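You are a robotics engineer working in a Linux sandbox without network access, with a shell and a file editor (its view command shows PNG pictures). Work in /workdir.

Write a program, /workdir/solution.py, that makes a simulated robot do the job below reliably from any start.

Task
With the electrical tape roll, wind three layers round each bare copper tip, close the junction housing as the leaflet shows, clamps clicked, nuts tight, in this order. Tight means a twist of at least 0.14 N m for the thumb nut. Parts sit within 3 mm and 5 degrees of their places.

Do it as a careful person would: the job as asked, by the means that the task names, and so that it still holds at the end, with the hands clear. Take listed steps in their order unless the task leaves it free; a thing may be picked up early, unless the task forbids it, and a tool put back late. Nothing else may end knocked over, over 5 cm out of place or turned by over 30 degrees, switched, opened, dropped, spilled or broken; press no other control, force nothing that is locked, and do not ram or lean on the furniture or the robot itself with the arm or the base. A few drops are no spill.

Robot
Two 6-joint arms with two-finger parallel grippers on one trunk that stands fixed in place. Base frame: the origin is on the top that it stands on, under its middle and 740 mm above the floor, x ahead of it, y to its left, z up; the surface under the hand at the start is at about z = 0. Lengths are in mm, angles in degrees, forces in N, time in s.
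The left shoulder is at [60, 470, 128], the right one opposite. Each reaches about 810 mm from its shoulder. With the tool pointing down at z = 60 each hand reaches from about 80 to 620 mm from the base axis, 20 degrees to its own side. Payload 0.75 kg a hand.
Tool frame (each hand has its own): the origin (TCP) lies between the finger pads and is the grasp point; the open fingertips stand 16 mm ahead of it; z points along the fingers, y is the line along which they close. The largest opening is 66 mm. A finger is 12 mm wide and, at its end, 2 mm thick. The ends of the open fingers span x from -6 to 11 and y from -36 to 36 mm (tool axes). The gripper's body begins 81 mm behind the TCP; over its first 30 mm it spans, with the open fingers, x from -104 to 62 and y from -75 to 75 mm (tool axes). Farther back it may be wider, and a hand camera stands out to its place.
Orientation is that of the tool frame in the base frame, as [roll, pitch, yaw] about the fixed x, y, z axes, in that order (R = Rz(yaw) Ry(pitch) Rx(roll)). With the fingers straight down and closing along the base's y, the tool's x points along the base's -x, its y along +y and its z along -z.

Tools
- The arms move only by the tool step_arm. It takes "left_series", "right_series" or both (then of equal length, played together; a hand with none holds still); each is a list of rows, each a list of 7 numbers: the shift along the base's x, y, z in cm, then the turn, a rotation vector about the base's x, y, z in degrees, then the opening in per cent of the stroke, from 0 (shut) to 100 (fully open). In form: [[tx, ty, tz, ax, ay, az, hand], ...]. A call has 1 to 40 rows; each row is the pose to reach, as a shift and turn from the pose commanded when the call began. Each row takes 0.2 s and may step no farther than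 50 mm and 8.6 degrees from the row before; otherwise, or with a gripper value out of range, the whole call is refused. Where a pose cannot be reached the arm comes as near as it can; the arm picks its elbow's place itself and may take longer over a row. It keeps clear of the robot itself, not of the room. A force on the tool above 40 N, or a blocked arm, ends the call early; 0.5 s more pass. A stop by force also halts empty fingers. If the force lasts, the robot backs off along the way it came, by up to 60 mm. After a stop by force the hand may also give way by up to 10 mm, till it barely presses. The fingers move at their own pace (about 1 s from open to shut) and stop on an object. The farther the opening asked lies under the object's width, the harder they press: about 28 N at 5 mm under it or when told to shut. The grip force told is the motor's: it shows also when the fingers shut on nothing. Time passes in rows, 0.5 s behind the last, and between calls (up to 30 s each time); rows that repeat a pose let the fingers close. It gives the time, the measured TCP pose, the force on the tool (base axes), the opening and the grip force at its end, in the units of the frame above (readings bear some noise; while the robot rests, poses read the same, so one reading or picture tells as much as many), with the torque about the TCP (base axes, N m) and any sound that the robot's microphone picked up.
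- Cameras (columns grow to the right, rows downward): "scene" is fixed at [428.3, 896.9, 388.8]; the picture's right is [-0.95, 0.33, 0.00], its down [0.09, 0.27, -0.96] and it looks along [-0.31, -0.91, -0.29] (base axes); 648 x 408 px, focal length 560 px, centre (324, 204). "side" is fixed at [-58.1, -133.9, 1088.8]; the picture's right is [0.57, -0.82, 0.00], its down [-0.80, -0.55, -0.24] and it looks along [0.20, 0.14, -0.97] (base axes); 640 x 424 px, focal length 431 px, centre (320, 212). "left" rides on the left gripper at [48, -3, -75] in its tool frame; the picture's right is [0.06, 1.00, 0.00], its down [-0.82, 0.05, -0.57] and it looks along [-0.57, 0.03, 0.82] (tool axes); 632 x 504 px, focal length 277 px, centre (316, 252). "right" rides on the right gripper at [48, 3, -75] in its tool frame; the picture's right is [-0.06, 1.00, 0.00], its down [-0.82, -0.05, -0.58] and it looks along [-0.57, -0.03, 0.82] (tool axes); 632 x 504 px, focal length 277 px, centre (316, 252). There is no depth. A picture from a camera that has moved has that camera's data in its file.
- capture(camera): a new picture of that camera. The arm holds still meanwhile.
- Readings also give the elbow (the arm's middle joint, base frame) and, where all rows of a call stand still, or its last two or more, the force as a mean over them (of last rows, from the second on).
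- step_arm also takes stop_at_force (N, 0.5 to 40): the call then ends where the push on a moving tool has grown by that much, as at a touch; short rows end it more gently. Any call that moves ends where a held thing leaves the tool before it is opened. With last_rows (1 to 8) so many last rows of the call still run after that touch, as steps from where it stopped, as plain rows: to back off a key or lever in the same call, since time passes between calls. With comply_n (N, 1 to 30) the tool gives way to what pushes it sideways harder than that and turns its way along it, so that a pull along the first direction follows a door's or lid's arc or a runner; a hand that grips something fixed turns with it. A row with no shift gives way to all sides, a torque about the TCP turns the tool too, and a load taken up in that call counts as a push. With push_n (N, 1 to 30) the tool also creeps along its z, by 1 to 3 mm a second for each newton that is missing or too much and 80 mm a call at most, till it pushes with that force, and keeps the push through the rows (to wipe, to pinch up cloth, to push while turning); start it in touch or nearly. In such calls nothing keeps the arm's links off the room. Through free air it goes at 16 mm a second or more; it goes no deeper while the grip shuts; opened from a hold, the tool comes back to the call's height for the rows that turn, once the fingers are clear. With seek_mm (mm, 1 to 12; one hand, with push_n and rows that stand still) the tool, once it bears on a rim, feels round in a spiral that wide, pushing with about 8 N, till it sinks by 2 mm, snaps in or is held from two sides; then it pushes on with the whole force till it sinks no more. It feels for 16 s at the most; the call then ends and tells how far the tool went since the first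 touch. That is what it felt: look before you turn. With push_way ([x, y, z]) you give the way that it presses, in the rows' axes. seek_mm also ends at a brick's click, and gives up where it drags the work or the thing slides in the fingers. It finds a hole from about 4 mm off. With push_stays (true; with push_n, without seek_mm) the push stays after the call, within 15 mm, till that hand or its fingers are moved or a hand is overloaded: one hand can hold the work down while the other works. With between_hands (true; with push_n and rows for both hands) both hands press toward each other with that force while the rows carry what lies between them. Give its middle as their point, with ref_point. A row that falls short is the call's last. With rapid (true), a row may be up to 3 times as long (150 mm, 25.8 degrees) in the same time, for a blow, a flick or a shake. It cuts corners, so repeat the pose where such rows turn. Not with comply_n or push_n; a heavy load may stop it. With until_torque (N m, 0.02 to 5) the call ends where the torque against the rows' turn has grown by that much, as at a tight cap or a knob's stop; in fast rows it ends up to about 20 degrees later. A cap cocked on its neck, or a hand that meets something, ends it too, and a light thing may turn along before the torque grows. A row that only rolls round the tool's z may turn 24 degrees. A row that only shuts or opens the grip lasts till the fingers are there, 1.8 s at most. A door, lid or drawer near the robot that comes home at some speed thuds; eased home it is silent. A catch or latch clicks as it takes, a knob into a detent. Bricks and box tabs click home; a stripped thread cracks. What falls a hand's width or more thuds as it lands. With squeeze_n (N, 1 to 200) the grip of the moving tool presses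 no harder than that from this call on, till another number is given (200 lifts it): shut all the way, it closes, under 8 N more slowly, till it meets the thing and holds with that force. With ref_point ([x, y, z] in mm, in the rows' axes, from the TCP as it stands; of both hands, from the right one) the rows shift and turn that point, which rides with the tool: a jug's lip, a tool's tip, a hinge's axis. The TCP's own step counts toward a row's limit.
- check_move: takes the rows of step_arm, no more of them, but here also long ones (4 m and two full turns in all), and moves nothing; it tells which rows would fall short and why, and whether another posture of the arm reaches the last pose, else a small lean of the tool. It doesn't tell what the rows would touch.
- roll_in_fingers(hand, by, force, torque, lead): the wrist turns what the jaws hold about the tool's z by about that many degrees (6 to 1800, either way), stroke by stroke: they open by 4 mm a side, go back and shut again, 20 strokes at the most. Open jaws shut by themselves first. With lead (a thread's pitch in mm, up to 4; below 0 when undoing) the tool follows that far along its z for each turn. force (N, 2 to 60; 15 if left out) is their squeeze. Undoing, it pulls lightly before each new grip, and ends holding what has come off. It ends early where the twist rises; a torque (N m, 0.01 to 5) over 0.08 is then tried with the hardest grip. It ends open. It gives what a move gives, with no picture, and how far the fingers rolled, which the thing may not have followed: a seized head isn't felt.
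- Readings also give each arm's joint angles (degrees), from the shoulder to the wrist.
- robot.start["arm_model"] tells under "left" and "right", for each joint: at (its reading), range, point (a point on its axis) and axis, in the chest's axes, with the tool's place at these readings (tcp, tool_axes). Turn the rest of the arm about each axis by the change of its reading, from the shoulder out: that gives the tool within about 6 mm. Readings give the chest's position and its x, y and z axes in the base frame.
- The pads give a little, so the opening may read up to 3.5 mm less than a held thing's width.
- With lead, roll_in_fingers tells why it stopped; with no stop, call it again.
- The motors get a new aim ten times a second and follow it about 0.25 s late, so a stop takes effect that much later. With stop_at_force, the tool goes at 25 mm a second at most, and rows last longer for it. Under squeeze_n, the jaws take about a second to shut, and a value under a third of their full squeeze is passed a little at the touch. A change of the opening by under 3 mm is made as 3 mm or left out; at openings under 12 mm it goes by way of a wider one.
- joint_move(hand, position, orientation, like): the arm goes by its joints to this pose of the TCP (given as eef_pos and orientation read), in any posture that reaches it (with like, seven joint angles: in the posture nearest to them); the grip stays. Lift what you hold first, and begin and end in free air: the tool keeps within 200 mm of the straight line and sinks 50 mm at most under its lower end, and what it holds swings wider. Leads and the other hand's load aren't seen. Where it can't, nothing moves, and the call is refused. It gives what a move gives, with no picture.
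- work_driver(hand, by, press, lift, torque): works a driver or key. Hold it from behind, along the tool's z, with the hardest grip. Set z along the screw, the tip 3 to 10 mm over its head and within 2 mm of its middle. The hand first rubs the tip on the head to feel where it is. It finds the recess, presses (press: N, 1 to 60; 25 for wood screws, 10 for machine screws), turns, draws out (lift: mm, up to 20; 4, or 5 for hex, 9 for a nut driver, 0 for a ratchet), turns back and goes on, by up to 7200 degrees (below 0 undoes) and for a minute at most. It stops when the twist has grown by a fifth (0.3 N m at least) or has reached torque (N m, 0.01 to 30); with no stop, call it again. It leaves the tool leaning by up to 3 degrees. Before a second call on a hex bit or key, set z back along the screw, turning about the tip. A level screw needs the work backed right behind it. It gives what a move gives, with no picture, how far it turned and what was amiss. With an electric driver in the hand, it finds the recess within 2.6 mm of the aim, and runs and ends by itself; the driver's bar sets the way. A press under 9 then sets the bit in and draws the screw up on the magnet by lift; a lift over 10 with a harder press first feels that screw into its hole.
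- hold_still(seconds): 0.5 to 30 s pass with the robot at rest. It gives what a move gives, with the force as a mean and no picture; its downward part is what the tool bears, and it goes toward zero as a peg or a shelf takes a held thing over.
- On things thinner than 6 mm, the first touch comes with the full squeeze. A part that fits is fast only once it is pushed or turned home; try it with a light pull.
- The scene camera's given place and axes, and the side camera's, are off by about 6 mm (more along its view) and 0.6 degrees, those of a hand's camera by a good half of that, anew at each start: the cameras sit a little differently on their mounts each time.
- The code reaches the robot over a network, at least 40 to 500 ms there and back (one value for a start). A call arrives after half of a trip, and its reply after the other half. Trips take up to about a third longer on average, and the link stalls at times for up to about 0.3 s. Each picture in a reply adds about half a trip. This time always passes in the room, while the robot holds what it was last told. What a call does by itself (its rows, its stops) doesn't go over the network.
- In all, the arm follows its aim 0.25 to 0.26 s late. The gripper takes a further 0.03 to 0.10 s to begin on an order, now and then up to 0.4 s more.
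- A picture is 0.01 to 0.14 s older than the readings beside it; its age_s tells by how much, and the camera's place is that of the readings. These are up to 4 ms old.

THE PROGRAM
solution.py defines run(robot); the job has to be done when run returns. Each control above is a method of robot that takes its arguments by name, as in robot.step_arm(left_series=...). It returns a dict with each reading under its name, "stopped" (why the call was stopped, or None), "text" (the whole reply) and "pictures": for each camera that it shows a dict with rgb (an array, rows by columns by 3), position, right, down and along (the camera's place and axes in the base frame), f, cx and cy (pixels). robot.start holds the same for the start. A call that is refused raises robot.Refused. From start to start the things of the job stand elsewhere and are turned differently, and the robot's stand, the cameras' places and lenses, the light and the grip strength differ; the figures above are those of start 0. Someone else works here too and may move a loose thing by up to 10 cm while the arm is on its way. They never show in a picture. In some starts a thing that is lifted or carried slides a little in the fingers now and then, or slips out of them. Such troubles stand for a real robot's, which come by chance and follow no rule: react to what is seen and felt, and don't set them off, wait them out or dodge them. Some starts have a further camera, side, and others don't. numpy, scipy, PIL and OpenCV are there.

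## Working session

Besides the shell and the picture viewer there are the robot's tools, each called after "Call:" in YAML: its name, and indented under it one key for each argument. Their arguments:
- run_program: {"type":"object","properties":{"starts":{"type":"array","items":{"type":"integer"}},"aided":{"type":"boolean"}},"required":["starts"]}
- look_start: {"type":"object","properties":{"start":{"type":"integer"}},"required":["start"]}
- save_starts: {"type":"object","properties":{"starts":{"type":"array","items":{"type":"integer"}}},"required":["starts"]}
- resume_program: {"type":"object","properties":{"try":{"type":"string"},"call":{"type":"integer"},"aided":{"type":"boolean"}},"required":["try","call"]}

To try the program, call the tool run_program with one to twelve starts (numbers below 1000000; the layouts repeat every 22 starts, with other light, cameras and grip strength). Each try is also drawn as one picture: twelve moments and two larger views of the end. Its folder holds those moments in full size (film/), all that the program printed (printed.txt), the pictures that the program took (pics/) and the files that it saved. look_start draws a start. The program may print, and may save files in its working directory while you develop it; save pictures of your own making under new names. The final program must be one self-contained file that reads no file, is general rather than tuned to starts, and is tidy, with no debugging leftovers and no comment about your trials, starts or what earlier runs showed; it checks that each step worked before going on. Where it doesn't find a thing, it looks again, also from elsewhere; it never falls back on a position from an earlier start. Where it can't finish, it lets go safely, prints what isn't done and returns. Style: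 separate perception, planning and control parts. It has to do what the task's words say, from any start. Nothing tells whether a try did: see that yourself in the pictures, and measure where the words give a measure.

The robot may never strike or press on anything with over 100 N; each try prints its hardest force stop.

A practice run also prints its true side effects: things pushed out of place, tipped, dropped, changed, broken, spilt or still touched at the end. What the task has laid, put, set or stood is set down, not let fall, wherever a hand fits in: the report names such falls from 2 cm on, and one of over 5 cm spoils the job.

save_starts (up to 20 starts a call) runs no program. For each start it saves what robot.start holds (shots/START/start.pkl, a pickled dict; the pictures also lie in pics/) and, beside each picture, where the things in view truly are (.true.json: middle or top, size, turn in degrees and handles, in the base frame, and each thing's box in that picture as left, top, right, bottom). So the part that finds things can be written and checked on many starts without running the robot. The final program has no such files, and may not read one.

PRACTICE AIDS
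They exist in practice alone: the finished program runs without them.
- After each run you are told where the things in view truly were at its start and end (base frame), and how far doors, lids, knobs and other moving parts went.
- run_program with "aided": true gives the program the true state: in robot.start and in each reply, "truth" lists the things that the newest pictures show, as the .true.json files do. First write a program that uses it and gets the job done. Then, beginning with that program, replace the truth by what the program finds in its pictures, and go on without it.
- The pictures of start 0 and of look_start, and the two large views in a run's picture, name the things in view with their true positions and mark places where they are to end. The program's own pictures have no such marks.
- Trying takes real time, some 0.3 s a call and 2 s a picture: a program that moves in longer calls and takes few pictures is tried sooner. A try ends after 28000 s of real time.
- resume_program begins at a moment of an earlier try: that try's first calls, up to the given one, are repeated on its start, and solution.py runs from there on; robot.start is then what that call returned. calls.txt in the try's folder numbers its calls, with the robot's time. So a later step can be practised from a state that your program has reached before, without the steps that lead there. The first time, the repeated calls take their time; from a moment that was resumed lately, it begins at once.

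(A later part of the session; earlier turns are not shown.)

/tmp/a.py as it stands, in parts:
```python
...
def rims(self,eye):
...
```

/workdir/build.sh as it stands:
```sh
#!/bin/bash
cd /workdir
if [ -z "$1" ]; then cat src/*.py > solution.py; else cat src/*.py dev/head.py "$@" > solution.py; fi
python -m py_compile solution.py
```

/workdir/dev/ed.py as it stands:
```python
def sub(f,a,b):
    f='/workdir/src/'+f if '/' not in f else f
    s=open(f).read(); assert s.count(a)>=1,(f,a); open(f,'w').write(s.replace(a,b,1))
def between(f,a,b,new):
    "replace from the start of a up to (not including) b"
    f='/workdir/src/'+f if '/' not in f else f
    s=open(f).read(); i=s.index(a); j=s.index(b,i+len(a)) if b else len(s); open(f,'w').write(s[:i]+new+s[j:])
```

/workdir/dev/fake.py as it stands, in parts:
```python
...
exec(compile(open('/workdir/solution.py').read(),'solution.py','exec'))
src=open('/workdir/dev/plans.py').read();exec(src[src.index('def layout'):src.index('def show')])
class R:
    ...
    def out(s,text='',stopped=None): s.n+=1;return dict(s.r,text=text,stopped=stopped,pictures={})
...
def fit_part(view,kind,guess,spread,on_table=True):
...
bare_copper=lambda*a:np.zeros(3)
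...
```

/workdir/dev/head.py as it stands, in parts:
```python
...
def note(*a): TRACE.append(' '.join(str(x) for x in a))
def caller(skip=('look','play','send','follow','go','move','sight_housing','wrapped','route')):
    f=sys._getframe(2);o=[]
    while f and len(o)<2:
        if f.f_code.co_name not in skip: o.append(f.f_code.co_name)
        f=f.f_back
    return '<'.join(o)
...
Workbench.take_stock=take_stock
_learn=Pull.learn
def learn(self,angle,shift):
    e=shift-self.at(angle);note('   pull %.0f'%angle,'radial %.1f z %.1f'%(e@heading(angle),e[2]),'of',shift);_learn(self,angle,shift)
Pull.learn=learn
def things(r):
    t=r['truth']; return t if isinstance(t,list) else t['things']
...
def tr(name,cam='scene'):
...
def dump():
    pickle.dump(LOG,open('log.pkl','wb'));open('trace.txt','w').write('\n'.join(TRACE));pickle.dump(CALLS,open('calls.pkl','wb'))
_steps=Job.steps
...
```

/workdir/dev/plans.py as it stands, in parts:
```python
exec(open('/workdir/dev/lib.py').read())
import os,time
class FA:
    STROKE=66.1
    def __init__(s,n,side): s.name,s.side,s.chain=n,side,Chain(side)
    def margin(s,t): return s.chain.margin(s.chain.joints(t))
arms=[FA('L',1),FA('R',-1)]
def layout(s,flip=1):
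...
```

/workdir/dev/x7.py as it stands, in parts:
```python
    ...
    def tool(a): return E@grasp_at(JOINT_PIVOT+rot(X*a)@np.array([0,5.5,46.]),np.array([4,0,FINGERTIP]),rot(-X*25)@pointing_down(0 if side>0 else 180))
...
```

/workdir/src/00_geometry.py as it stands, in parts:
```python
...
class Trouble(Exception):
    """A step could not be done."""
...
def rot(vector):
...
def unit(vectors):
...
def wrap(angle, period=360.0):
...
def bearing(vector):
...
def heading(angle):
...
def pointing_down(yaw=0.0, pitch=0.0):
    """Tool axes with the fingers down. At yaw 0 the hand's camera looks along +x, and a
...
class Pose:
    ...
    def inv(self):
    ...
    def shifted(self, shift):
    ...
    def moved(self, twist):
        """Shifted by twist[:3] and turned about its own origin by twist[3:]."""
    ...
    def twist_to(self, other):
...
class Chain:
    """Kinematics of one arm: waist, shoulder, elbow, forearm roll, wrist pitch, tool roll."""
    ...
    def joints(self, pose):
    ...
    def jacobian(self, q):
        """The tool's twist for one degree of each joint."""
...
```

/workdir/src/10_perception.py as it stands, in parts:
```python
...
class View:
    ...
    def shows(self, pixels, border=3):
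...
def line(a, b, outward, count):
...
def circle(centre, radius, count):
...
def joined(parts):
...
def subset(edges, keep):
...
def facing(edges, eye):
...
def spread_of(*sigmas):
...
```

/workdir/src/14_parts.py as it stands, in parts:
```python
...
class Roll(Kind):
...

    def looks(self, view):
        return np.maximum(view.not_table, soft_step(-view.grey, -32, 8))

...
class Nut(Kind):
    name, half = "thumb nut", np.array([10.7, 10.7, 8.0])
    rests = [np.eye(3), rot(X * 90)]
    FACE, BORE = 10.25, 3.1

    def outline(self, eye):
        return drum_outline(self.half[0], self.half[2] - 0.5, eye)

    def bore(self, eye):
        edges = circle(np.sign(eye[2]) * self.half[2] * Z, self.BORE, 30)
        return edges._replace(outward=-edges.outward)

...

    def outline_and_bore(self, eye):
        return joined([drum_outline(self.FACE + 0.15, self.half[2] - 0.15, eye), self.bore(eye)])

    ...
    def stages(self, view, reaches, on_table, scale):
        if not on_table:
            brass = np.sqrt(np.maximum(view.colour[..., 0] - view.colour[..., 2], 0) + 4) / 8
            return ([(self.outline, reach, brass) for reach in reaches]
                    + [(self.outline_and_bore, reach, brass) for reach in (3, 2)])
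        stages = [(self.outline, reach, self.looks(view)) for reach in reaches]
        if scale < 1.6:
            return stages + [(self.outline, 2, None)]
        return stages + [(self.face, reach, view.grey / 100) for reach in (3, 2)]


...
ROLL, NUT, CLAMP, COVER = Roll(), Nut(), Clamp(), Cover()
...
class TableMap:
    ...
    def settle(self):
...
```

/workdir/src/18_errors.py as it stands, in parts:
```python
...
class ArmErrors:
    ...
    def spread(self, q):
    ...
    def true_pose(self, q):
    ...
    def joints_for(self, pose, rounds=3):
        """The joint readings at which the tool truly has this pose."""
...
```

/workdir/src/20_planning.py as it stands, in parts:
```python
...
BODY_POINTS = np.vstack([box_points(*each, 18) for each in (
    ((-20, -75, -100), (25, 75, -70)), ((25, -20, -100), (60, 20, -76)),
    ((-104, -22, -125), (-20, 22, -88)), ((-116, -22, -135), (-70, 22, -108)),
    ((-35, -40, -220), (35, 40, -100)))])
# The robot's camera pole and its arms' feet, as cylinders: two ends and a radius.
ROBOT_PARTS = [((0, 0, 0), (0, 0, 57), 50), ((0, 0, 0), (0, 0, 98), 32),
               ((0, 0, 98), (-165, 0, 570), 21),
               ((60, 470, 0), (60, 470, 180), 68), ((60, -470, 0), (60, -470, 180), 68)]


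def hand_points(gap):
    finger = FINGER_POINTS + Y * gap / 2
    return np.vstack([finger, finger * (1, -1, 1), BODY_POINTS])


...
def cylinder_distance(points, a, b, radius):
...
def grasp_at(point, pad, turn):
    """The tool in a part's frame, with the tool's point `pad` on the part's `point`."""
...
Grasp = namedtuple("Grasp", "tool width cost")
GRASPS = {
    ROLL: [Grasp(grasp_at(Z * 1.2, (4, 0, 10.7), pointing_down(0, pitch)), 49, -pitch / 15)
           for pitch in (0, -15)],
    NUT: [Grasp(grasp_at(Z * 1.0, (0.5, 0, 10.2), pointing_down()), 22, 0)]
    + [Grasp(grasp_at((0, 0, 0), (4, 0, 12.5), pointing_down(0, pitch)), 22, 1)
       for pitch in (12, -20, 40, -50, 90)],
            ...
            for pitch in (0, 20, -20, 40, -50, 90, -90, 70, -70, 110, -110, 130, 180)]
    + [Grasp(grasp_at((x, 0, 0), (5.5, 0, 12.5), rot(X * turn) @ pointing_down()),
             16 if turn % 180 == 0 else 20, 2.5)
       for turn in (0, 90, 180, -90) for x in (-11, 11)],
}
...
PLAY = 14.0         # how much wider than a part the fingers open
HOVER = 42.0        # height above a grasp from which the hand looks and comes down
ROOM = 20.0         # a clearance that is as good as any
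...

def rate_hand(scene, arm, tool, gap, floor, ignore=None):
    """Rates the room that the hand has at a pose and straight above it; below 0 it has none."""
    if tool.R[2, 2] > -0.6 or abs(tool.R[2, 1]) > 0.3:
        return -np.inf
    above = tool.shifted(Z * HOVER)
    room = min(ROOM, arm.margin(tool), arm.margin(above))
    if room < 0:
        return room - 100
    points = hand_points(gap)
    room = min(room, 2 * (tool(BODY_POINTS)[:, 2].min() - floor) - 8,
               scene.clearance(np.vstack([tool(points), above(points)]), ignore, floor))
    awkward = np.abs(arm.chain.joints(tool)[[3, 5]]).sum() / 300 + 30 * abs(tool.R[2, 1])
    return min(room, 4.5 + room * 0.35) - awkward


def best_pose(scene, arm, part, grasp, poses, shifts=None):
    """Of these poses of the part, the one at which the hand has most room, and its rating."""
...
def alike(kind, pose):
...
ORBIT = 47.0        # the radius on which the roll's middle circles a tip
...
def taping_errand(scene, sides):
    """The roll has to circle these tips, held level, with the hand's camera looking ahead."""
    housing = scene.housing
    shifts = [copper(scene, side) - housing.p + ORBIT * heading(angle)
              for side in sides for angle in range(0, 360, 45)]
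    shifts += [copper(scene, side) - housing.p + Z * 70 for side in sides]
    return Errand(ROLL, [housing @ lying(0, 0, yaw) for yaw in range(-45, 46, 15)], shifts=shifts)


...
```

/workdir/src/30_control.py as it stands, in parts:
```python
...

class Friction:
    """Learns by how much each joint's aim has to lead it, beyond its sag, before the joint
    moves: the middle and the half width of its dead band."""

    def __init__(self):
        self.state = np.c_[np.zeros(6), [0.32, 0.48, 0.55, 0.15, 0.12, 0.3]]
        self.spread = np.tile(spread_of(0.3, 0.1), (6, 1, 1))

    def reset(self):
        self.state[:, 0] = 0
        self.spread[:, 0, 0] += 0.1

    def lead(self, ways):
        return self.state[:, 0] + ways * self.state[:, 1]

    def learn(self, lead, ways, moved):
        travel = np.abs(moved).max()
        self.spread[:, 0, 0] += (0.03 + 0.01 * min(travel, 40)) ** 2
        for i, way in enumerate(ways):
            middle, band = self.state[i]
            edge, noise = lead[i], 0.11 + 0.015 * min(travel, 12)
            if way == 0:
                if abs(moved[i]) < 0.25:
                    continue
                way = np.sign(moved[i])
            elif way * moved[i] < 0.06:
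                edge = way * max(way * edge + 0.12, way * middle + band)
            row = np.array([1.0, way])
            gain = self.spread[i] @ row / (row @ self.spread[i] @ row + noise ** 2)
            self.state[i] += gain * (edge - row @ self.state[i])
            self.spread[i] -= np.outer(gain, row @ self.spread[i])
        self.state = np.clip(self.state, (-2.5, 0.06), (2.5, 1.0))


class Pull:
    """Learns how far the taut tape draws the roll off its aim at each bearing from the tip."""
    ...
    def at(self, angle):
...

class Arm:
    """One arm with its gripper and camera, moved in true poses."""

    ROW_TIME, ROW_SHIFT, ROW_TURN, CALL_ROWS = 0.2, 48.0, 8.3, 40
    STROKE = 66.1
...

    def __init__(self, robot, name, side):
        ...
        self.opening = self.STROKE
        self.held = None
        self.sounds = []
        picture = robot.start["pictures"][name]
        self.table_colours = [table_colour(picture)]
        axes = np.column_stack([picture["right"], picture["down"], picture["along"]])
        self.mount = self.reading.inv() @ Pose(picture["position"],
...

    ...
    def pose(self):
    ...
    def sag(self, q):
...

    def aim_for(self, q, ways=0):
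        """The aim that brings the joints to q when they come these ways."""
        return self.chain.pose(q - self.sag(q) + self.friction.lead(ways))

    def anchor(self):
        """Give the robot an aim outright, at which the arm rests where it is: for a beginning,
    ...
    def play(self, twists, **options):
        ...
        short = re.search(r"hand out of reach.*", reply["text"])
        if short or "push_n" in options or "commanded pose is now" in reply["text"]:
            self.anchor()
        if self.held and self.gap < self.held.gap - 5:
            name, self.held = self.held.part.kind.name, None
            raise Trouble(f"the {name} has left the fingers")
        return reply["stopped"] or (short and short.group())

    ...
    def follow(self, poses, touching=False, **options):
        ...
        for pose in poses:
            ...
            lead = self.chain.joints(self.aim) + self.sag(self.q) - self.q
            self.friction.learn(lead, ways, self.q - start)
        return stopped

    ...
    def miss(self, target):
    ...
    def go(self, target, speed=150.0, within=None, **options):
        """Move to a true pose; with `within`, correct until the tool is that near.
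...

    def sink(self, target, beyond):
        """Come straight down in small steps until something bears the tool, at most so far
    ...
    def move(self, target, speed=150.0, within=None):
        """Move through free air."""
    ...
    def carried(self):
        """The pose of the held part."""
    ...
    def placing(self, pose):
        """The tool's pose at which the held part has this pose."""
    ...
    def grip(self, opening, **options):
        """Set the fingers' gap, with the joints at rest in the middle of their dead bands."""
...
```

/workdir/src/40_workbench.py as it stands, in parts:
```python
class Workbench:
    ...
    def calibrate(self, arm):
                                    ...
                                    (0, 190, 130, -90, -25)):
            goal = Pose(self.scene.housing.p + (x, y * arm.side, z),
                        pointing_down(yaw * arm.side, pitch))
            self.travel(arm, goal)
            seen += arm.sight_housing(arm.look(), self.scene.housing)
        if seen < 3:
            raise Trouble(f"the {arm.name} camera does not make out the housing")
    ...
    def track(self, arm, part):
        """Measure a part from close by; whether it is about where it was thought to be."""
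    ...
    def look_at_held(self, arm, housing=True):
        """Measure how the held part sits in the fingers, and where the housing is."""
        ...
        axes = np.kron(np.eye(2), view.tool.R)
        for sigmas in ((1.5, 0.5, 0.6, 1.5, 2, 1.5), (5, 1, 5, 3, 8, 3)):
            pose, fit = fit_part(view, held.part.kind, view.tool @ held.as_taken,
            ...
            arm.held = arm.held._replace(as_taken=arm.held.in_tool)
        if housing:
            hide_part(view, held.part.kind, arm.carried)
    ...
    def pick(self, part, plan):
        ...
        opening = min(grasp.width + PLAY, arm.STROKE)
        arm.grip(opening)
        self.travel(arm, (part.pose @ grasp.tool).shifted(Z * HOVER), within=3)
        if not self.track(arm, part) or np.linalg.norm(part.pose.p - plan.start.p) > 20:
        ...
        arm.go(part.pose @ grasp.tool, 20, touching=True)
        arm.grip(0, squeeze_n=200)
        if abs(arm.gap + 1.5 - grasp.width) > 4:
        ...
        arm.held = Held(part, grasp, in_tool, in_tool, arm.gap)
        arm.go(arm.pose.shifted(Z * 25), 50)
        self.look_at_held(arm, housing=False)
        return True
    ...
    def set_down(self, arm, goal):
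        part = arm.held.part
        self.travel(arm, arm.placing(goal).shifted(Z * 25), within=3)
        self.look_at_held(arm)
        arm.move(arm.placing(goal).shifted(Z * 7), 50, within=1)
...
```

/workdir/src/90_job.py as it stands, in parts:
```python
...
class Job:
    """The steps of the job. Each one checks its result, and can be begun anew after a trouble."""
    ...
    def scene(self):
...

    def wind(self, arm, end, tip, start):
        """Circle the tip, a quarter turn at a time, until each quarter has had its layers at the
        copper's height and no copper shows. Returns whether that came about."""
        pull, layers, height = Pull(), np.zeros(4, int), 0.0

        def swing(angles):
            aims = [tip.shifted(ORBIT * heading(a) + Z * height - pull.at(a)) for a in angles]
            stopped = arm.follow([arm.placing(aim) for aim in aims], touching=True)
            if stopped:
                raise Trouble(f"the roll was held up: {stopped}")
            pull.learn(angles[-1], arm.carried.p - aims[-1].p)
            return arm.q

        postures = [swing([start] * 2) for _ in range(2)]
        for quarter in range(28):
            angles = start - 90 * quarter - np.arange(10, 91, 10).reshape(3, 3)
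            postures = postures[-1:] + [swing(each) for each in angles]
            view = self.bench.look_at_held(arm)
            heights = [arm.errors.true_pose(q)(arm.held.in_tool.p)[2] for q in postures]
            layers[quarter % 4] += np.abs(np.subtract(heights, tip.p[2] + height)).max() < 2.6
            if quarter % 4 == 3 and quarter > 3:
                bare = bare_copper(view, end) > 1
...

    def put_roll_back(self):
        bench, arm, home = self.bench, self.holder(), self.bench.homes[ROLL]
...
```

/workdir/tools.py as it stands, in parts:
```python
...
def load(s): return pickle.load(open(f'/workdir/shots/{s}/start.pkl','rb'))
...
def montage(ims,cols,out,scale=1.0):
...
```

```bash
cd /workdir && cat > /tmp/e.py <<'E'
exec(open('/workdir/dev/ed.py').read())
# ---- friction with the tape's pull
between('30_control.py','class Friction:','class Arm:','''class Friction:
    """Learns by how much each joint's aim has to lead it, beyond its sag, before the joint
    moves: the middle and the half width of its dead band, and its give to the taut tape for
    each unit of the tape's lever."""

    def __init__(self):
        self.state = np.c_[np.zeros(6), [0.32, 0.48, 0.55, 0.15, 0.12, 0.3],
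                           [0.06, 0.03, 0.04, 0.3, 0.15, 0.0]]
        self.spread = np.array([spread_of(0.3, 0.1, 0.5 * give) for give in self.state[:, 2]])

    def reset(self):
        self.state[:, 0] = 0
        self.spread[:, 0, 0] += 0.1

    def lead(self, ways, levers=0):
        return self.state[:, 0] + ways * self.state[:, 1] + levers * self.state[:, 2]

    def learn(self, lead, ways, levers, moved):
        travel = np.abs(moved).max()
        self.spread[:, 0, 0] += (0.03 + 0.01 * min(travel, 40)) ** 2
        for i, way in enumerate(ways):
            edge, noise = lead[i], 0.11 + 0.015 * min(travel, 12)
            if way == 0 and abs(moved[i]) < 0.25:
                continue
            row = np.array([1.0, way or np.sign(moved[i]), levers[i]])
            if way and way * moved[i] < 0.06:
                edge = way * max(way * edge + 0.12, way * row @ self.state[i])
            gain = self.spread[i] @ row / (row @ self.spread[i] @ row + noise ** 2)
            self.state[i] += gain * (edge - row @ self.state[i])
            self.spread[i] -= np.outer(gain, row @ self.spread[i])
        self.state = np.clip(self.state, (-2.5, 0.06, -0.1), (2.5, 1.0, 1.0))


''')
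sub('30_control.py','''    def aim_for(self, q, ways=0):
        """The aim that brings the joints to q when they come these ways."""
        return self.chain.pose(q - self.sag(q) + self.friction.lead(ways))
''','''    def levers(self, q):
        """For each joint, by how many mm a degree of it draws the tape out."""
        if self.tether is None:
            return np.zeros(6)
        outward = self.errors.true_pose(q)(self.held.in_tool.p) - self.tether
        return unit(outward) @ self.chain.jacobian(q)[:3]

    def aim_for(self, q, ways=0):
        """The aim that brings the joints to q when they come these ways."""
        return self.chain.pose(q - self.sag(q) + self.friction.lead(ways, self.levers(q)))
''')
sub('30_control.py','''        self.held = None
        self.sounds = []
''','''        self.held = None
        self.tether = None      # the tip to which the held roll's tape is stuck
        self.barred = []        # poses to which the robot would not go
        self.sounds = []
''')
sub('30_control.py',"self.friction.learn(lead, ways, self.q - start)","self.friction.learn(lead, ways, self.levers(self.q), self.q - start)")
sub('30_control.py','''        if short or "push_n" in options''','''        if short:
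            self.barred.append(self.aim)
        if self.held and self.gap < self.held.gap - 5:
            lost, self.held, self.tether = self.held.part, None, None
            self.anchor()
            raise Trouble(f"the {lost.kind.name} has left the fingers")
        if short or "push_n" in options''')
sub('30_control.py','''        if self.held and self.gap < self.held.gap - 5:
            name, self.held = self.held.part.kind.name, None
            raise Trouble(f"the {name} has left the fingers")
''','')
sub('20_planning.py','''    room = min(ROOM, arm.margin(tool), arm.margin(above))
''','''    if any((np.abs(pose.twist_to(tool)) < (20, 20, 50, 12, 12, 25)).all() for pose in arm.barred):
        return -np.inf
    room = min(ROOM, arm.margin(tool), arm.margin(above))
''')
between('20_planning.py',"# The robot's camera pole","def hand_points",'''# The robot's camera pole and its arms' feet, with the room that it keeps round them, as
# cylinders: two ends and a radius.
ROBOT_PARTS = [((0, 0, 0), (0, 0, 60), 55), ((0, 0, 0), (0, 0, 100), 37),
               ((0, 0, 98), (-165, 0, 570), 26)] + [
    ((60, y, 0), (60, y, height), radius)
    for y in (470, -470) for height, radius in ((85, 120), (180, 68))]


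''')
sub('/workdir/dev/plans.py',"STROKE=66.1","STROKE=66.1;barred=[]")
# ---- nut edges
between('14_parts.py','    def outline_and_bore','    def looks','''    def rims(self, eye):
        up = np.sign(eye[2]) * Z
        foot = circle(-up * (self.half[2] - 0.3), self.FACE + 0.15, 50)
        return joined([circle(up * self.half[2], self.FACE, 60), subset(foot, facing(foot, eye))])

''')
sub('14_parts.py','''            return ([(self.outline, reach, brass) for reach in reaches]
                    + [(self.outline_and_bore, reach, brass) for reach in (3, 2)])
''','''            return ([(self.outline, reach, brass) for reach in reaches] + [(self.rims, 4, None)]
                    + [(lambda eye: joined([self.rims(eye), self.bore(eye)]), 2, None)])
''')
sub('14_parts.py','FACE, BORE = 10.25, 3.1','FACE, BORE = 10.15, 3.1')
between('40_workbench.py','        for sigmas in ((1.5, 0.5','        if housing:','''        (pose, fit), (slid, slid_fit) = (
            fit_part(view, held.part.kind, view.tool @ held.as_taken,
                     axes @ spread_of(*sigmas) @ axes.T, on_table=False)
            for sigmas in ((1.5, 0.5, 0.6, 1.5, 2, 1.5), (5, 1, 5, 3, 8, 3)))
        if slid_fit.support > max(0.6, fit.support + 0.12) and slid_fit.count > 30:
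            arm.held = held._replace(in_tool=view.tool.inv() @ slid, as_taken=view.tool.inv() @ slid)
        elif fit.support > 0.55 and fit.count > 30:
            arm.held = held._replace(in_tool=view.tool.inv() @ pose)
''')
between('90_job.py','    def wind(self','    def put_roll_back','''    def wind(self, arm, end, tip, start):
        """Circle the tip until each sector has had its layers at the copper's height and no
        copper shows. Returns whether that came about."""
        def swing(angles):
            stopped = arm.follow([arm.placing(tip.shifted(ORBIT * heading(a))) for a in angles])
            if stopped:
                raise Trouble(f"the roll was held up: {stopped}")

        arm.tether = tip.p
        for _ in range(3):
            swing([start] * 2)
        for step in range(24 * 4):
            swing(start - 15 * step - np.array([5, 10, 15]))
            if step % 6 == 5:
                view = self.bench.look_at_held(arm)
                if step % 24 == 23:
                    bare_copper(view, end)
        arm.tether = None
        return True

''')
sub('/workdir/dev/head.py','''_learn=Pull.learn
def learn(self,angle,shift):
    e=shift-self.at(angle);note('   pull %.0f'%angle,'radial %.1f z %.1f'%(e@heading(angle),e[2]),'of',shift);_learn(self,angle,shift)
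Pull.learn=learn
''','''WIND=[]
_follow=Arm.follow
def follow(self,poses,touching=False,**o):
    q0=self.q;st=self.friction.state.copy();r=_follow(self,poses,touching,**o)
    if self.tether is not None:
        d=self.carried.p-self.tether;e=self.pose.p-poses[-1].p
        note('   orbit %.0f r %.1f z %.1f'%(bearing(d),np.hypot(*d[:2]),d[2]),'e',e)
        WIND.append(dict(q0=q0,q=self.q,want=self.errors.joints_for(poses[-1]),aim=self.chain.joints(self.aim),sag=self.sag(self.q),lev=self.levers(self.q),d=d,state=st,t=self.reply['clock']))
    return r
Arm.follow=follow
''')
sub('/workdir/dev/head.py',"pickle.dump(CALLS,open('calls.pkl','wb'))","pickle.dump(CALLS,open('calls.pkl','wb'));pickle.dump(WIND,open('wind.pkl','wb'))")
sub('/workdir/dev/head.py',"'wrapped','route')","'wrapped','route','<genexpr>')")
between('40_workbench.py','            goal = Pose(self.scene.housing.p + (x, y','            self.travel(arm, goal)','''            goal = Pose(self.scene.housing.p + (x, y * arm.side, z),
                        pointing_down(yaw * arm.side, pitch))
            goal = max((goal.shifted(Y * arm.side * nearer) for nearer in range(0, 81, 10)),
                       key=lambda pose: min(arm.margin(pose), 6))
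''')
E
python /tmp/e.py && cat > dev/x10.py <<'E'
WANT=range(4)
_wind=Job.wind
def wind(self,arm,end,tip,start):
    old=arm.look
    def look(*a):
        v=old(*a)
        if arm.tether is not None: note('TRUE roll',tr('roll',arm.name),'est',arm.carried.p,'tip',tip.p)
        return v
    arm.look=look
    try: return _wind(self,arm,end,tip,start)
    finally: del arm.look
Job.wind=wind
E
./build.sh dev/x10.py && python dev/fake.py 5 2>&1 | tail -5; python dev/plans.py $(seq 0 2 21) > /tmp/p0.txt & python dev/plans.py $(seq 1 2 21) > /tmp/p1.txt; wait; cat /tmp/p0.txt /tmp/p1.txt | sort -n
```

```text
All steps are done.
calls 246 clock 367.79999999999944
0 R7/w49,t15>15 y45 | L7/w20,t1>1@300,240+L7/w40,t40>50 | L7/w40,t1>1@100,220+R8/w40,t50>40@200,-220+R11/w40,t1>1 | L11/w30,t1>1 | R10/w22,t1>1 | R10/w22,t1>1 38s
1 R6/w49,t15>15 y45 | L7/w40,t1>1@300,80+L7/w40,t40>50 | L-9/w40,t50>40@300,160+L9/w40,t20>20 | L11/w30,t1>1 | R10/w22,t1>1 | R10/w22,t1>1 22s
2 R9/w49,t1>1 y45 | L9/w40,t50>40@100,200+L11/w40,t1>1 | L8/w40,t50>40@120,120+R9/w40,t20>20 | L10/w30,t15>15 | R10/w22,t1>1 | R8/w22,t1>1 31s
3 R8/w49,t1>1 y45 | L10/w40,t40>50@320,160+L11/w40,t1>1 | R5/w40,t40>50 | L10/w30,t15>15 | R10/w22,t1>1 | R10/w22,t40>40@300,-140+R10/w22,t1>1 27s
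4 R8/w49,t1>1 y45 | L7/w40,t1>1@300,-20+L8/w40,t40>50@100,160+L11/w40,t1>1 | L-9/w20,t1>1@300,140+R9/w40,t40>50 | L11/w30,t1>1 | R10/w22,t1>1 | L7/w22,t12>12@300,-20+R10/w22,t1>1 52s
5 R9/w49,t1>1 y45 | L7/w40,t1>1@160,160+L10/w40,t40>50@100,200+L11/w40,t1>1 | R8/w40,t20>20@300,-140+R9/w40,t40>50 | L10/w30,t15>15 | R10/w22,t1>1 | R-0/w22,t40>40@300,-140+R10/w22,t1>1 49s
6 R9/w49,t1>1 y45 | L10/w40,t40>50@320,160+L11/w40,t1>1 | L9/w40,t40>50@300,20+R11/w40,t1>1 | L10/w30,t15>15 | R10/w22,t1>1 | R10/w22,t12>12@300,-60+R10/w22,t1>1 36s
7 R7/w49,t15>15 y45 | L7/w40,t1>1@300,80+L9/w40,t40>50@300,160+L11/w40,t1>1 | L-3/w40,t40>40@300,-160+R10/w40,t50>40@240,-220+R11/w40,t1>1 | L10/w30,t15>15 | R10/w22,t1>1 | L8/w22,t1>1 48s
8 R9/w49,t1>1 y45 | L7/w40,t20>20@300,100+R9/w40,t40>50@280,-300+R11/w40,t1>1 | L9/w40,t1>1@300,100+R9/w40,t40>50 | L10/w30,t15>15 | R10/w22,t1>1 | R10/w22,t1>1 41s
9 R-1/w49,t1>1@300,0+L8/w49,t15>15 y-45 | L7/w40,t1>1@300,160+L10/w40,t40>50@160,220+L11/w40,t1>1 | L7/w40,t20>20@240,220+L7/w40,t20>20@300,-80+R9/w40,t40>50@160,-220+R11/w40,t1>1 | L6/w30,t15>15 | R10/w22,t1>1 | R9/w22,t1>1 51s
10 R7/w49,t15>15 y45 | L7/w40,t20>20@300,160+L7/w40,t40>50 | L-7/w40,t40>50@160,220+L9/w40,t20>20 | L11/w30,t1>1 | R10/w22,t1>1 | R10/w22,t1>1 22s
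11 R7/w49,t15>15 y45 | L7/w40,t1>1@300,60+L8/w40,t40>50@140,220+L11/w40,t1>1 | L7/w40,t20>20@300,-80+R9/w40,t40>50@240,-220+R11/w40,t1>1 | L11/w30,t1>1 | R10/w22,t1>1 | R10/w22,t1>1 44s
12 R8/w49,t1>1 y45 | L7/w40,t20>20@280,100+L10/w40,t40>50@100,160+L11/w40,t1>1 | R6/w40,t40>50 | L10/w30,t15>15 | R10/w22,t1>1 | R10/w22,t12>12@300,-60+R10/w22,t1>1 49s
13 R7/w49,t15>15 y45 | L7/w40,t1>1@300,20+L7/w40,t40>50 | L7/w40,t1>1@120,220+R8/w40,t50>40@300,-260+R11/w40,t1>1 | L11/w30,t1>1 | R10/w22,t1>1 | L9/w22,t1>1 41s
14 R7/w49,t15>15 y45 | L7/w40,t1>1@300,80+L9/w40,t40>50@240,220+L11/w40,t1>1 | L-3/w40,t40>50@300,160+L9/w40,t20>20 | L11/w30,t1>1 | R10/w22,t1>1 | R8/w22,t1>1 21s
15 R-1/w49,t1>1 y45 | R7/w40,t1>1@300,20+L9/w40,t50>40@240,180+L11/w40,t1>1 | R9/w40,t20>20@300,-220+R9/w40,t40>50 | L10/w30,t15>15 | R10/w22,t1>1 | R10/w22,t40>40@300,-140+R10/w22,t1>1 50s
16 R7/w49,t15>15 y45 | L7/w40,t40>50 | L7/w40,t20>20@300,-80+R9/w40,t40>50@300,-160+R11/w40,t1>1 | L11/w30,t1>1 | R10/w22,t1>1 | R10/w22,t1>1 28s
17 R7/w49,t15>15 y45 | L7/w40,t1>1@300,80+L9/w40,t40>50@300,160+L11/w40,t1>1 | L7/w40,t40>40@300,-160+R10/w40,t40>50@240,-220+R11/w40,t1>1 | L11/w30,t1>1 | R10/w22,t1>1 | R8/w22,t1>1 43s
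18 R7/w49,t15>15 y45 | L10/w40,t50>40@300,160+L11/w40,t1>1 | R7/w20,t1>1@300,-120+R7/w40,t40>50 | L11/w30,t1>1 | R10/w22,t1>1 | R10/w22,t1>1 34s
19 R7/w49,t15>15 y45 | L10/w40,t50>40@300,240+L11/w40,t1>1 | L7/w40,t20>20@300,-80+R9/w40,t40>50@300,-160+R11/w40,t1>1 | L10/w30,t15>15 | R10/w22,t1>1 | R9/w22,t1>1 29s
20 R9/w49,t1>1 y45 | L7/w40,t1>1@300,-60+L8/w40,t40>50@120,120+L11/w40,t1>1 | L9/w40,t1>1@300,100+R9/w40,t40>50 | L10/w30,t15>15 | R10/w22,t1>1 | R7/w22,t40>40@300,-140+R10/w22,t1>1 44s
21 R7/w49,t15>15 y45 | L7/w40,t1>1@300,80+L9/w40,t40>50@300,160+L11/w40,t1>1 | R7/w20,t1>1@200,-220+R7/w40,t40>50 | L8/w30,t15>15 | R10/w22,t1>1 | R10/w22,t1>1 40s
```

```bash
cd /workdir && cat > /tmp/a.py <<'E'
exec(open('/workdir/dev/lib.py').read())
S=[(s,Pose(p,R),k) for s,p,R,k in pickle.load(open('/tmp/probe.pkl','rb')) if abs(p[1])>205]
H=[(s,T) for s,T,k in S if k and T.p[2]<118]
pts=hand_points(40)
rows=[]
for s,T in H:
    P=(T(pts)-(60,470*s,0))*(1,-s,1);r=np.hypot(P[:,0],P[:,1])
    d=np.hypot(np.maximum(r-100,0),np.maximum(P[:,2]-75,0));i=d.argmin()
    c=T.inv()(np.array([60,470*s,T(pts[i])[2]]))
    rows.append((np.degrees(np.arctan2(P[i,1],P[i,0])),r[i],P[i,2],*pts[i],d[i],bearing(c)))
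rows=np.array(rows);pickle.dump(rows,open('/tmp/rows.pkl','wb'))
im=np.full((700,1500,3),255,np.uint8)
for b,r,z,x,y,w,d,c in rows:
    col=(255,0,0) if w>-40 else (0,150,0) if w>-72 else (0,0,255) if x>-22 else (255,0,255)
    if b<115: cv2.circle(im,(int(r*4),int(650-z*4)),3,col,-1)
    if z<80: cv2.circle(im,(int(1100+2.5*r*np.cos(np.radians(b))),int(500-2.5*r*np.sin(np.radians(b)))),3,col,-1)
for r in range(0,161,20): cv2.line(im,(r*4,0),(r*4,650),(200,200,200));cv2.line(im,(0,650-r*4),(640,650-r*4),(200,200,200))
for r in(100,110,120): cv2.circle(im,(1100,500),int(2.5*r),(200,200,200))
Image.fromarray(im).save('/tmp/m.png')
E
python /tmp/a.py
```

```text
(no output)
```

View /tmp/m.png

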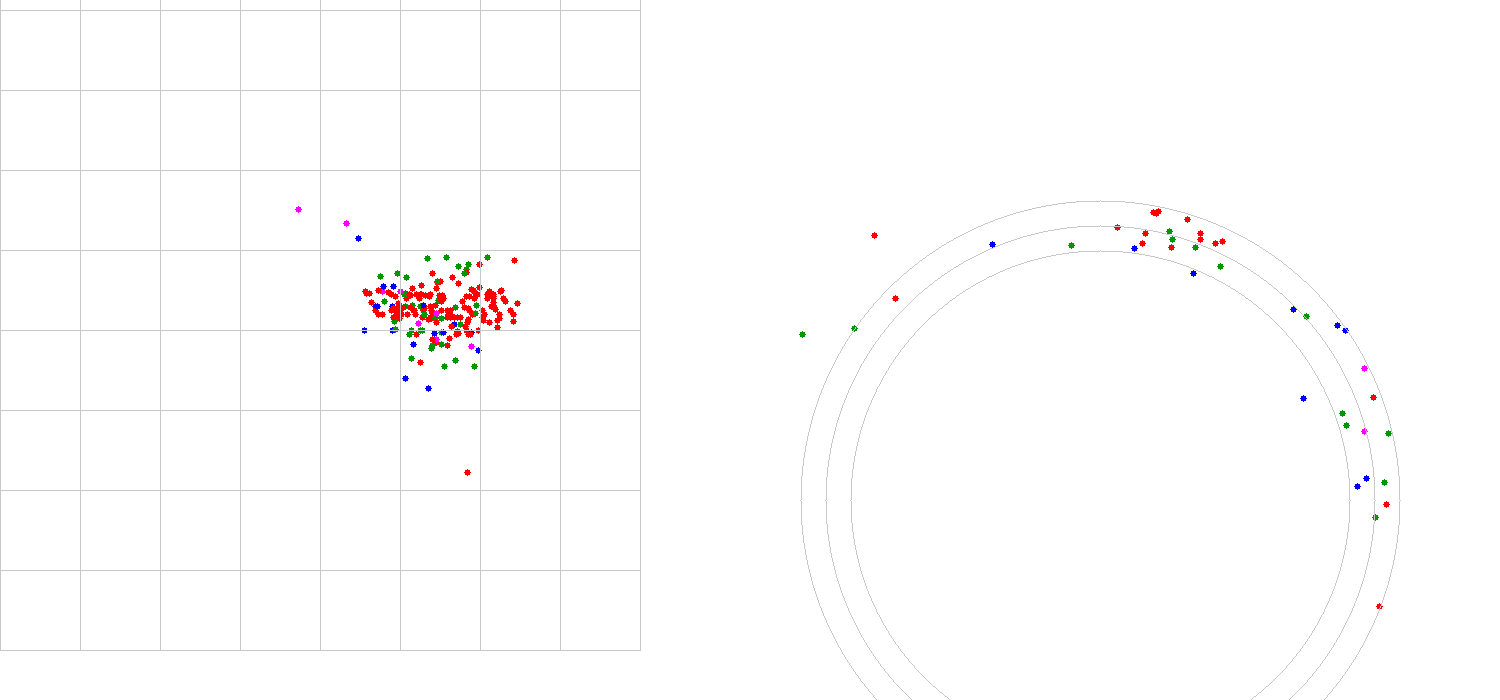

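```bash
cd /workdir && cat > /tmp/a.py <<'E'
exec(open('/workdir/dev/lib.py').read())
S=[(s,Pose(p,R),k) for s,p,R,k in pickle.load(open('/tmp/probe.pkl','rb')) if abs(p[1])>205]
H=[(s,T) for s,T,k in S if k and T.p[2]<118]
F=[(s,T.shifted(Z*h)) for s,T,k in S if not k for h in(0,20,40)]+[(s,T.shifted(Z*h)) for s,T,k in S if k for h in (6,18) if T.p[2]<118]
pts=hand_points(40);ims=[]
for side in(1,-1):
    im=np.full((900,900,3),255,np.uint8);px=lambda p:(int(450+2.6*p[0]),int(450-2.6*p[1]))
    for s,T in F:
        if s==side:
            P=T(pts)-(60,470*s,0)
            for p in P[P[:,2]<76]: cv2.circle(im,px(p),1,(0,160,0),-1)
    for s,T in H:
        if s==side:
            P=T(pts)-(60,470*s,0);P=P[P[:,2]<92]
            if len(P): cv2.circle(im,px(P[np.hypot(P[:,0],P[:,1]).argmin()]),3,(255,0,0),-1)
    for r in(100,110,120,130): cv2.circle(im,(450,450),int(2.6*r),(200,200,200))
    ims.append(im)
montage(ims,2,'/tmp/m.png')
E
python /tmp/a.py
```

```text
(no output)
```

View /tmp/m.png

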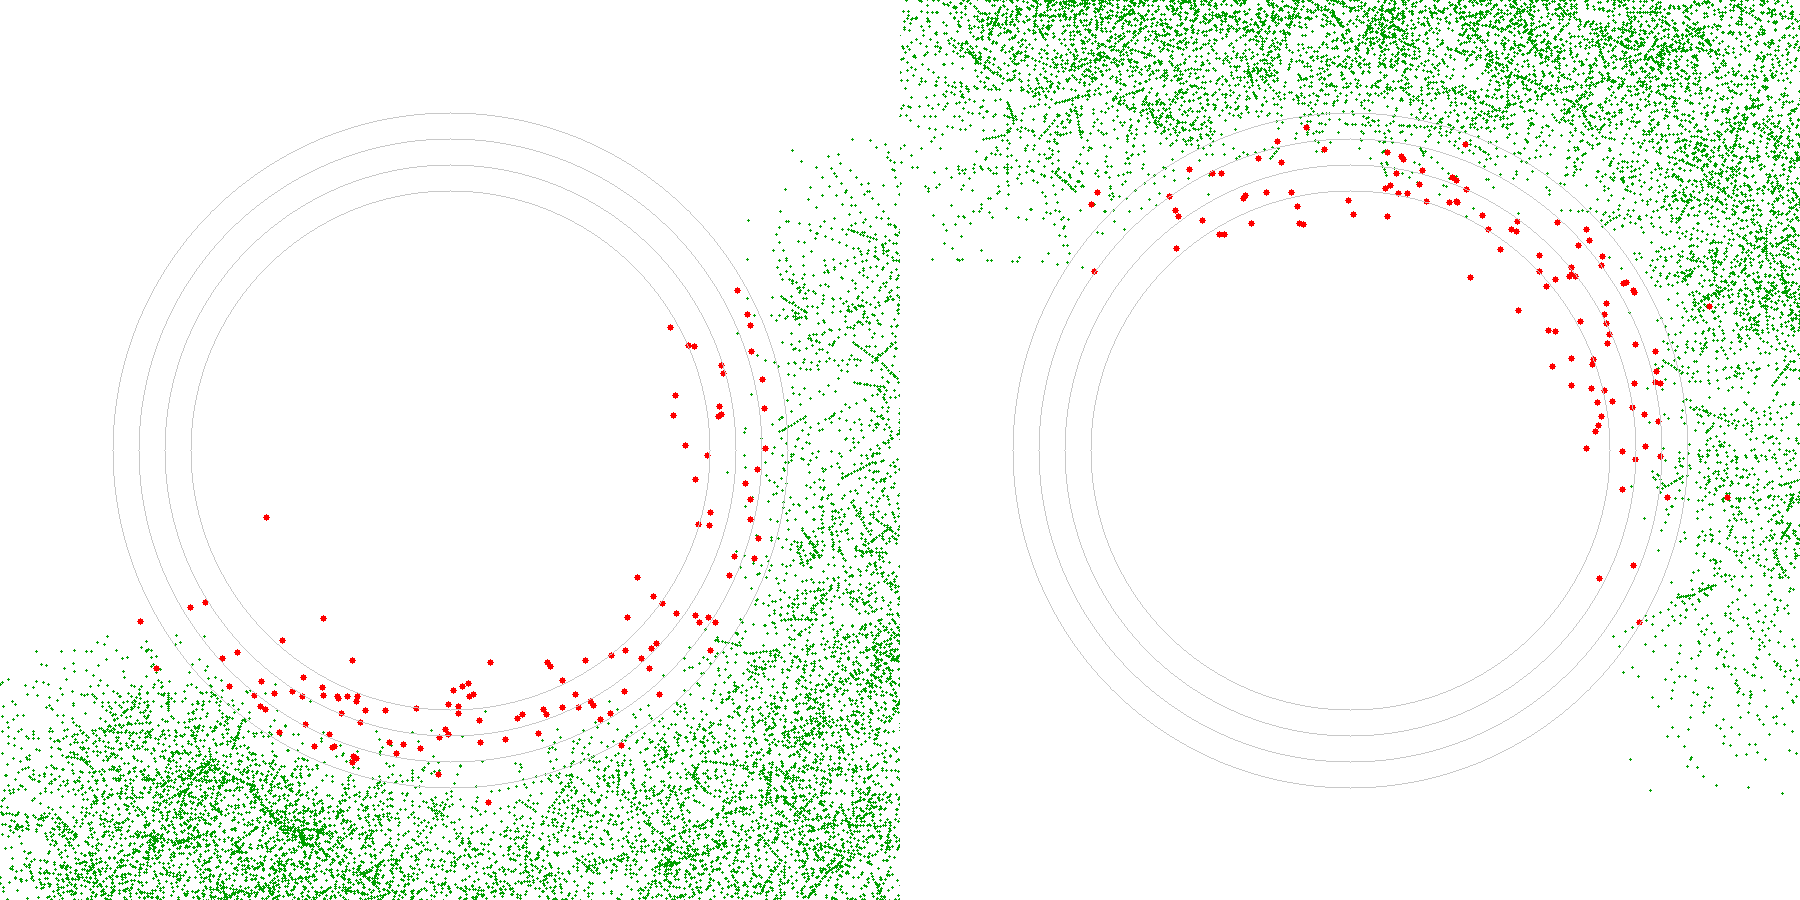

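```bash
cd /workdir && cat > /tmp/e.py <<'E'
exec(open('/workdir/dev/ed.py').read())
between('20_planning.py',"# The robot's camera pole","def hand_points",'''# The robot's camera pole and its arms' feet, as cylinders: two ends and a radius.
FEET = [(60, 470, 0), (60, -470, 0)]
ROBOT_PARTS = [((0, 0, 0), (0, 0, 60), 55), ((0, 0, 0), (0, 0, 100), 37),
               ((0, 0, 98), (-165, 0, 570), 26)] + [
    (foot, foot + Z * height, radius) for foot in FEET for height, radius in ((70, 100), (180, 68))]
KEEP_OUT = (85, 120)    # height and radius round a foot into which the robot lets no hand go


''')
sub('20_planning.py','''    room = min(room, 2 * (tool(BODY_POINTS)[:, 2].min() - floor) - 8,
''','''    read = arm.chain.pose(arm.errors.joints_for(tool, rounds=1))
    foot = arm.chain.shoulder * (1, 1, 0)
    room = min(room, 2 * (tool(BODY_POINTS)[:, 2].min() - floor) - 8,
               2 * cylinder_distance(read(points), foot, foot + Z * KEEP_OUT[0], KEEP_OUT[1]) - 4,
''')
sub('20_planning.py','''    + [Grasp(grasp_at((x, 0, 0), (5.5, 0, 12.5), rot(X * turn) @ pointing_down()),
             16 if turn % 180 == 0 else 20, 2.5)
       for turn in (0, 90, 180, -90) for x in (-11, 11)],''','''    + [Grasp(grasp_at((x, 0, 0), (5.5, 0, 12.5), rot(X * turn) @ pointing_down(0, lean * x)),
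             16 if turn % 180 == 0 else 20, 2.5)
       for turn in (0, 90, 180, -90) for x in (-11, 11) for lean in (0, 2.5)],''')
sub('/workdir/dev/plans.py',"s.name,s.side,s.chain=n,side,Chain(side)","s.name,s.side,s.chain=n,side,Chain(side);s.errors=s\n    def joints_for(s,t,rounds=1): return s.chain.joints(t.shifted(OFF*s.side*Y))")
sub('/workdir/dev/plans.py',"import os,time","import os,time\nOFF=float(os.environ.get('OFF',0))")
E
python /tmp/e.py; cat > /tmp/a.py <<'E'
exec(open('/workdir/dev/plans.py').read().split("if __name__")[0])
print('lean check',pointing_down(0,27)[:,2])
for s in range(22):
    sc=layout(s)
    for p in sc.loose:
        d=min(np.linalg.norm((p.pose.p-f)[:2]) for f in FEET)
        if d<190:
            side=np.sign(p.pose.p[1]);arm=arms[int(side<0)];o=[]
            for OFF in(0,10):
                r=[(best_pose(sc,arm,p,g,alike(p.kind,p.pose)),g) for g in GRASPS[p.kind]]
                (rt,P),g=max(r,key=lambda e:e[0][0]);o.append('%.0f w%d t%.0f'%(rt,g.width,np.degrees(np.arccos(-(P@g.tool).R[2,2]*.9999))))
            print(s,p.kind.name,p.pose.p[:2],'%.0f'%d,'axis vs radial %.0f'%wrap(p.pose.yaw-bearing(p.pose.p-arm.chain.shoulder),180),o)
E
python /tmp/a.py
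```

```text
lean check [-0.45  0.   -0.89]
0 lead clamp [ 93. 289.] 184 axis vs radial 89 ['11 w40 t1', '11 w40 t1']
1 tape roll [ 109. -307.] 170 axis vs radial 55 ['11 w49 t1', '11 w49 t1']
1 lead clamp [ 85. 328.] 144 axis vs radial -29 ['9 w20 t28', '9 w20 t28']
2 thumb nut [ 147. -317.] 176 axis vs radial 54 ['10 w22 t12', '10 w22 t12']
3 tape roll [ 224. -450.] 165 axis vs radial 58 ['11 w49 t1', '11 w49 t1']
3 thumb nut [  21. -324.] 151 axis vs radial 11 ['10 w22 t40', '10 w22 t40']
4 tape roll [ 198. -370.] 170 axis vs radial 46 ['11 w49 t1', '11 w49 t1']
4 lead clamp [ 17. 338.] 139 axis vs radial 22 ['9 w20 t28', '7 w20 t28']
5 thumb nut [  81. -343.] 129 axis vs radial -36 ['-3 w22 t40', '-20 w22 t40']
7 lead clamp [ 75. 324.] 147 axis vs radial 36 ['6 w20 t28', '6 w20 t28']
8 thumb nut [ 234. -395.] 189 axis vs radial 25 ['11 w22 t1', '11 w22 t1']
9 tape roll [  39. -326.] 146 axis vs radial -69 ['-6 w49 t1', '-22 w49 t15']
9 cover [238. 447.] 179 axis vs radial 42 ['8 w30 t15', '6 w30 t15']
10 tape roll [  46. -286.] 185 axis vs radial -62 ['11 w49 t1', '11 w49 t1']
10 lead clamp [ 42. 333.] 138 axis vs radial -43 ['-0 w20 t28', '-18 w20 t28']
12 tape roll [  22. -300.] 174 axis vs radial 83 ['11 w49 t1', '11 w49 t1']
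14 tape roll [  49. -289.] 181 axis vs radial -33 ['11 w49 t1', '11 w49 t1']
14 thumb nut [ 198. -353.] 181 axis vs radial -0 ['10 w22 t40', '10 w22 t40']
14 lead clamp [ 48. 328.] 143 axis vs radial 40 ['7 w20 t28', '-6 w20 t28']
15 tape roll [  60. -325.] 145 axis vs radial 50 ['-6 w49 t1', '-23 w49 t15']
15 thumb nut [ 191. -542.] 149 axis vs radial 41 ['10 w22 t40', '10 w22 t40']
17 thumb nut [ 173. -329.] 181 axis vs radial 79 ['10 w22 t40', '10 w22 t40']
19 thumb nut [ 135. -302.] 184 axis vs radial 41 ['11 w22 t1', '10 w22 t12']
20 thumb nut [ 158. -375.] 136 axis vs radial 10 ['9 w22 t40', '3 w22 t40']
21 tape roll [  15. -293.] 183 axis vs radial 50 ['11 w49 t1', '11 w49 t1']
```

```bash
cd /workdir && cat > /tmp/e.py <<'E'
exec(open('/workdir/dev/ed.py').read())
sub('20_planning.py','''    read = arm.chain.pose(arm.errors.joints_for(tool, rounds=1))
    foot = arm.chain.shoulder * (1, 1, 0)
''','')
sub('20_planning.py','''    room = min(room, 2 * (tool(BODY_POINTS)[:, 2].min() - floor) - 8,
               2 * cylinder_distance(read(points), foot, foot + Z * KEEP_OUT[0], KEEP_OUT[1]) - 4,
''','''    room = min(room, 2 * (tool(BODY_POINTS)[:, 2].min() - floor) - 8, leeway(arm, tool, points) + 8,
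''')
sub('20_planning.py','''def rate_hand(''','''def leeway(arm, tool, points):
    """How far these points of the hand, as the robot reads them, stay out of its keep-out."""
    foot = arm.chain.shoulder * (1, 1, 0)
    if np.linalg.norm(tool.p - foot) > 330:
        return np.inf
    read = arm.chain.pose(arm.errors.joints_for(tool, rounds=1))
    return cylinder_distance(read(points), foot, foot + Z * KEEP_OUT[0], KEEP_OUT[1])


def backing_off(arm, tool, gap):
    """The level shift, along the pads, that gives the hand leeway at the arm's foot."""
    along = unit(np.cross(tool.R[:, 1], Z))
    along *= np.sign(along @ (tool.p - arm.chain.shoulder))
    return max((along * shift for shift in range(0, 17, 2)),
               key=lambda shift: min(leeway(arm, tool.shifted(shift), hand_points(gap)), 7))


def rate_hand(''')
sub('20_planning.py',"""           for pitch in (0, -15)],
    NUT""","""           for pitch in (0, -15, -30, 30)],
    NUT""")
sub('20_planning.py',"49, -pitch / 15)","49, abs(pitch) / 15)")
sub('20_planning.py',"range(-45, 46, 15)], shifts=shifts)","range(-45, 46, 15)],\n                  GRASPS[ROLL][:2], shifts)")
between('40_workbench.py','''        arm.grip(opening)
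        self.travel(arm, (part.pose @ grasp.tool).shifted(Z * HOVER)''','''        arm.grip(0, squeeze_n=200)''','''        aside = backing_off(arm, part.pose @ grasp.tool, opening)

        def above(height):
            return (part.pose @ grasp.tool).shifted(aside + Z * height)

        arm.grip(opening)
        self.travel(arm, above(HOVER), within=3)
        if not self.track(arm, part) or np.linalg.norm(part.pose.p - plan.start.p) > 20:
            return False
        arm.move(above(24), 50, within=1)
        if not self.track(arm, part):
            return False
        arm.move(above(7), 50, within=0.7)
        arm.settle(above(0))
        if aside.any():
            arm.go(part.pose @ grasp.tool, 15, touching=True)
''')
sub('40_workbench.py','''        arm.go(arm.pose.shifted(Z * 25), 50)
''','''        if aside.any():
            arm.go(arm.pose.shifted(aside + Z * 6), 20, touching=True)
        arm.go(arm.pose.shifted(Z * 25), 50)
''')
sub('40_workbench.py','''        part = arm.held.part
        self.travel(arm, arm.placing(goal).shifted(Z * 25), within=3)''','''        part = arm.held.part
        goal = goal.shifted(backing_off(arm, arm.placing(goal), min(arm.gap + PLAY, arm.STROKE)))
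        self.travel(arm, arm.placing(goal).shifted(Z * 25), within=3)''')
sub('30_control.py','''    def sink(self''','''    def settle(self, target):
        """Move slowly to a pose at which the tool may touch, making up once for a miss."""
        self.go(target, 20, touching=True)
        if self.miss(target) > 1.3:
            self.go(target.shifted(0.7 * np.clip(target.p - self.pose.p, -4, 4)), 20, touching=True)

    def sink(self''')
E
python /tmp/e.py; python /tmp/a.py | awk '$0~/\[.(-|[0-7] )|, .(-|[0-7] )/'; ./build.sh dev/x10.py && python dev/fake.py 5 2>&1 | tail -5
```

```text
5 thumb nut [  81. -343.] 129 axis vs radial -36 ['7 w22 t40', '-1 w22 t40']
7 lead clamp [ 75. 324.] 147 axis vs radial 36 ['6 w20 t28', '6 w20 t28']
10 lead clamp [ 42. 333.] 138 axis vs radial -43 ['6 w20 t28', '-0 w20 t28']
14 lead clamp [ 48. 328.] 143 axis vs radial 40 ['8 w20 t28', '5 w20 t28']
All steps are done.
calls 246 clock 367.79999999999944
```

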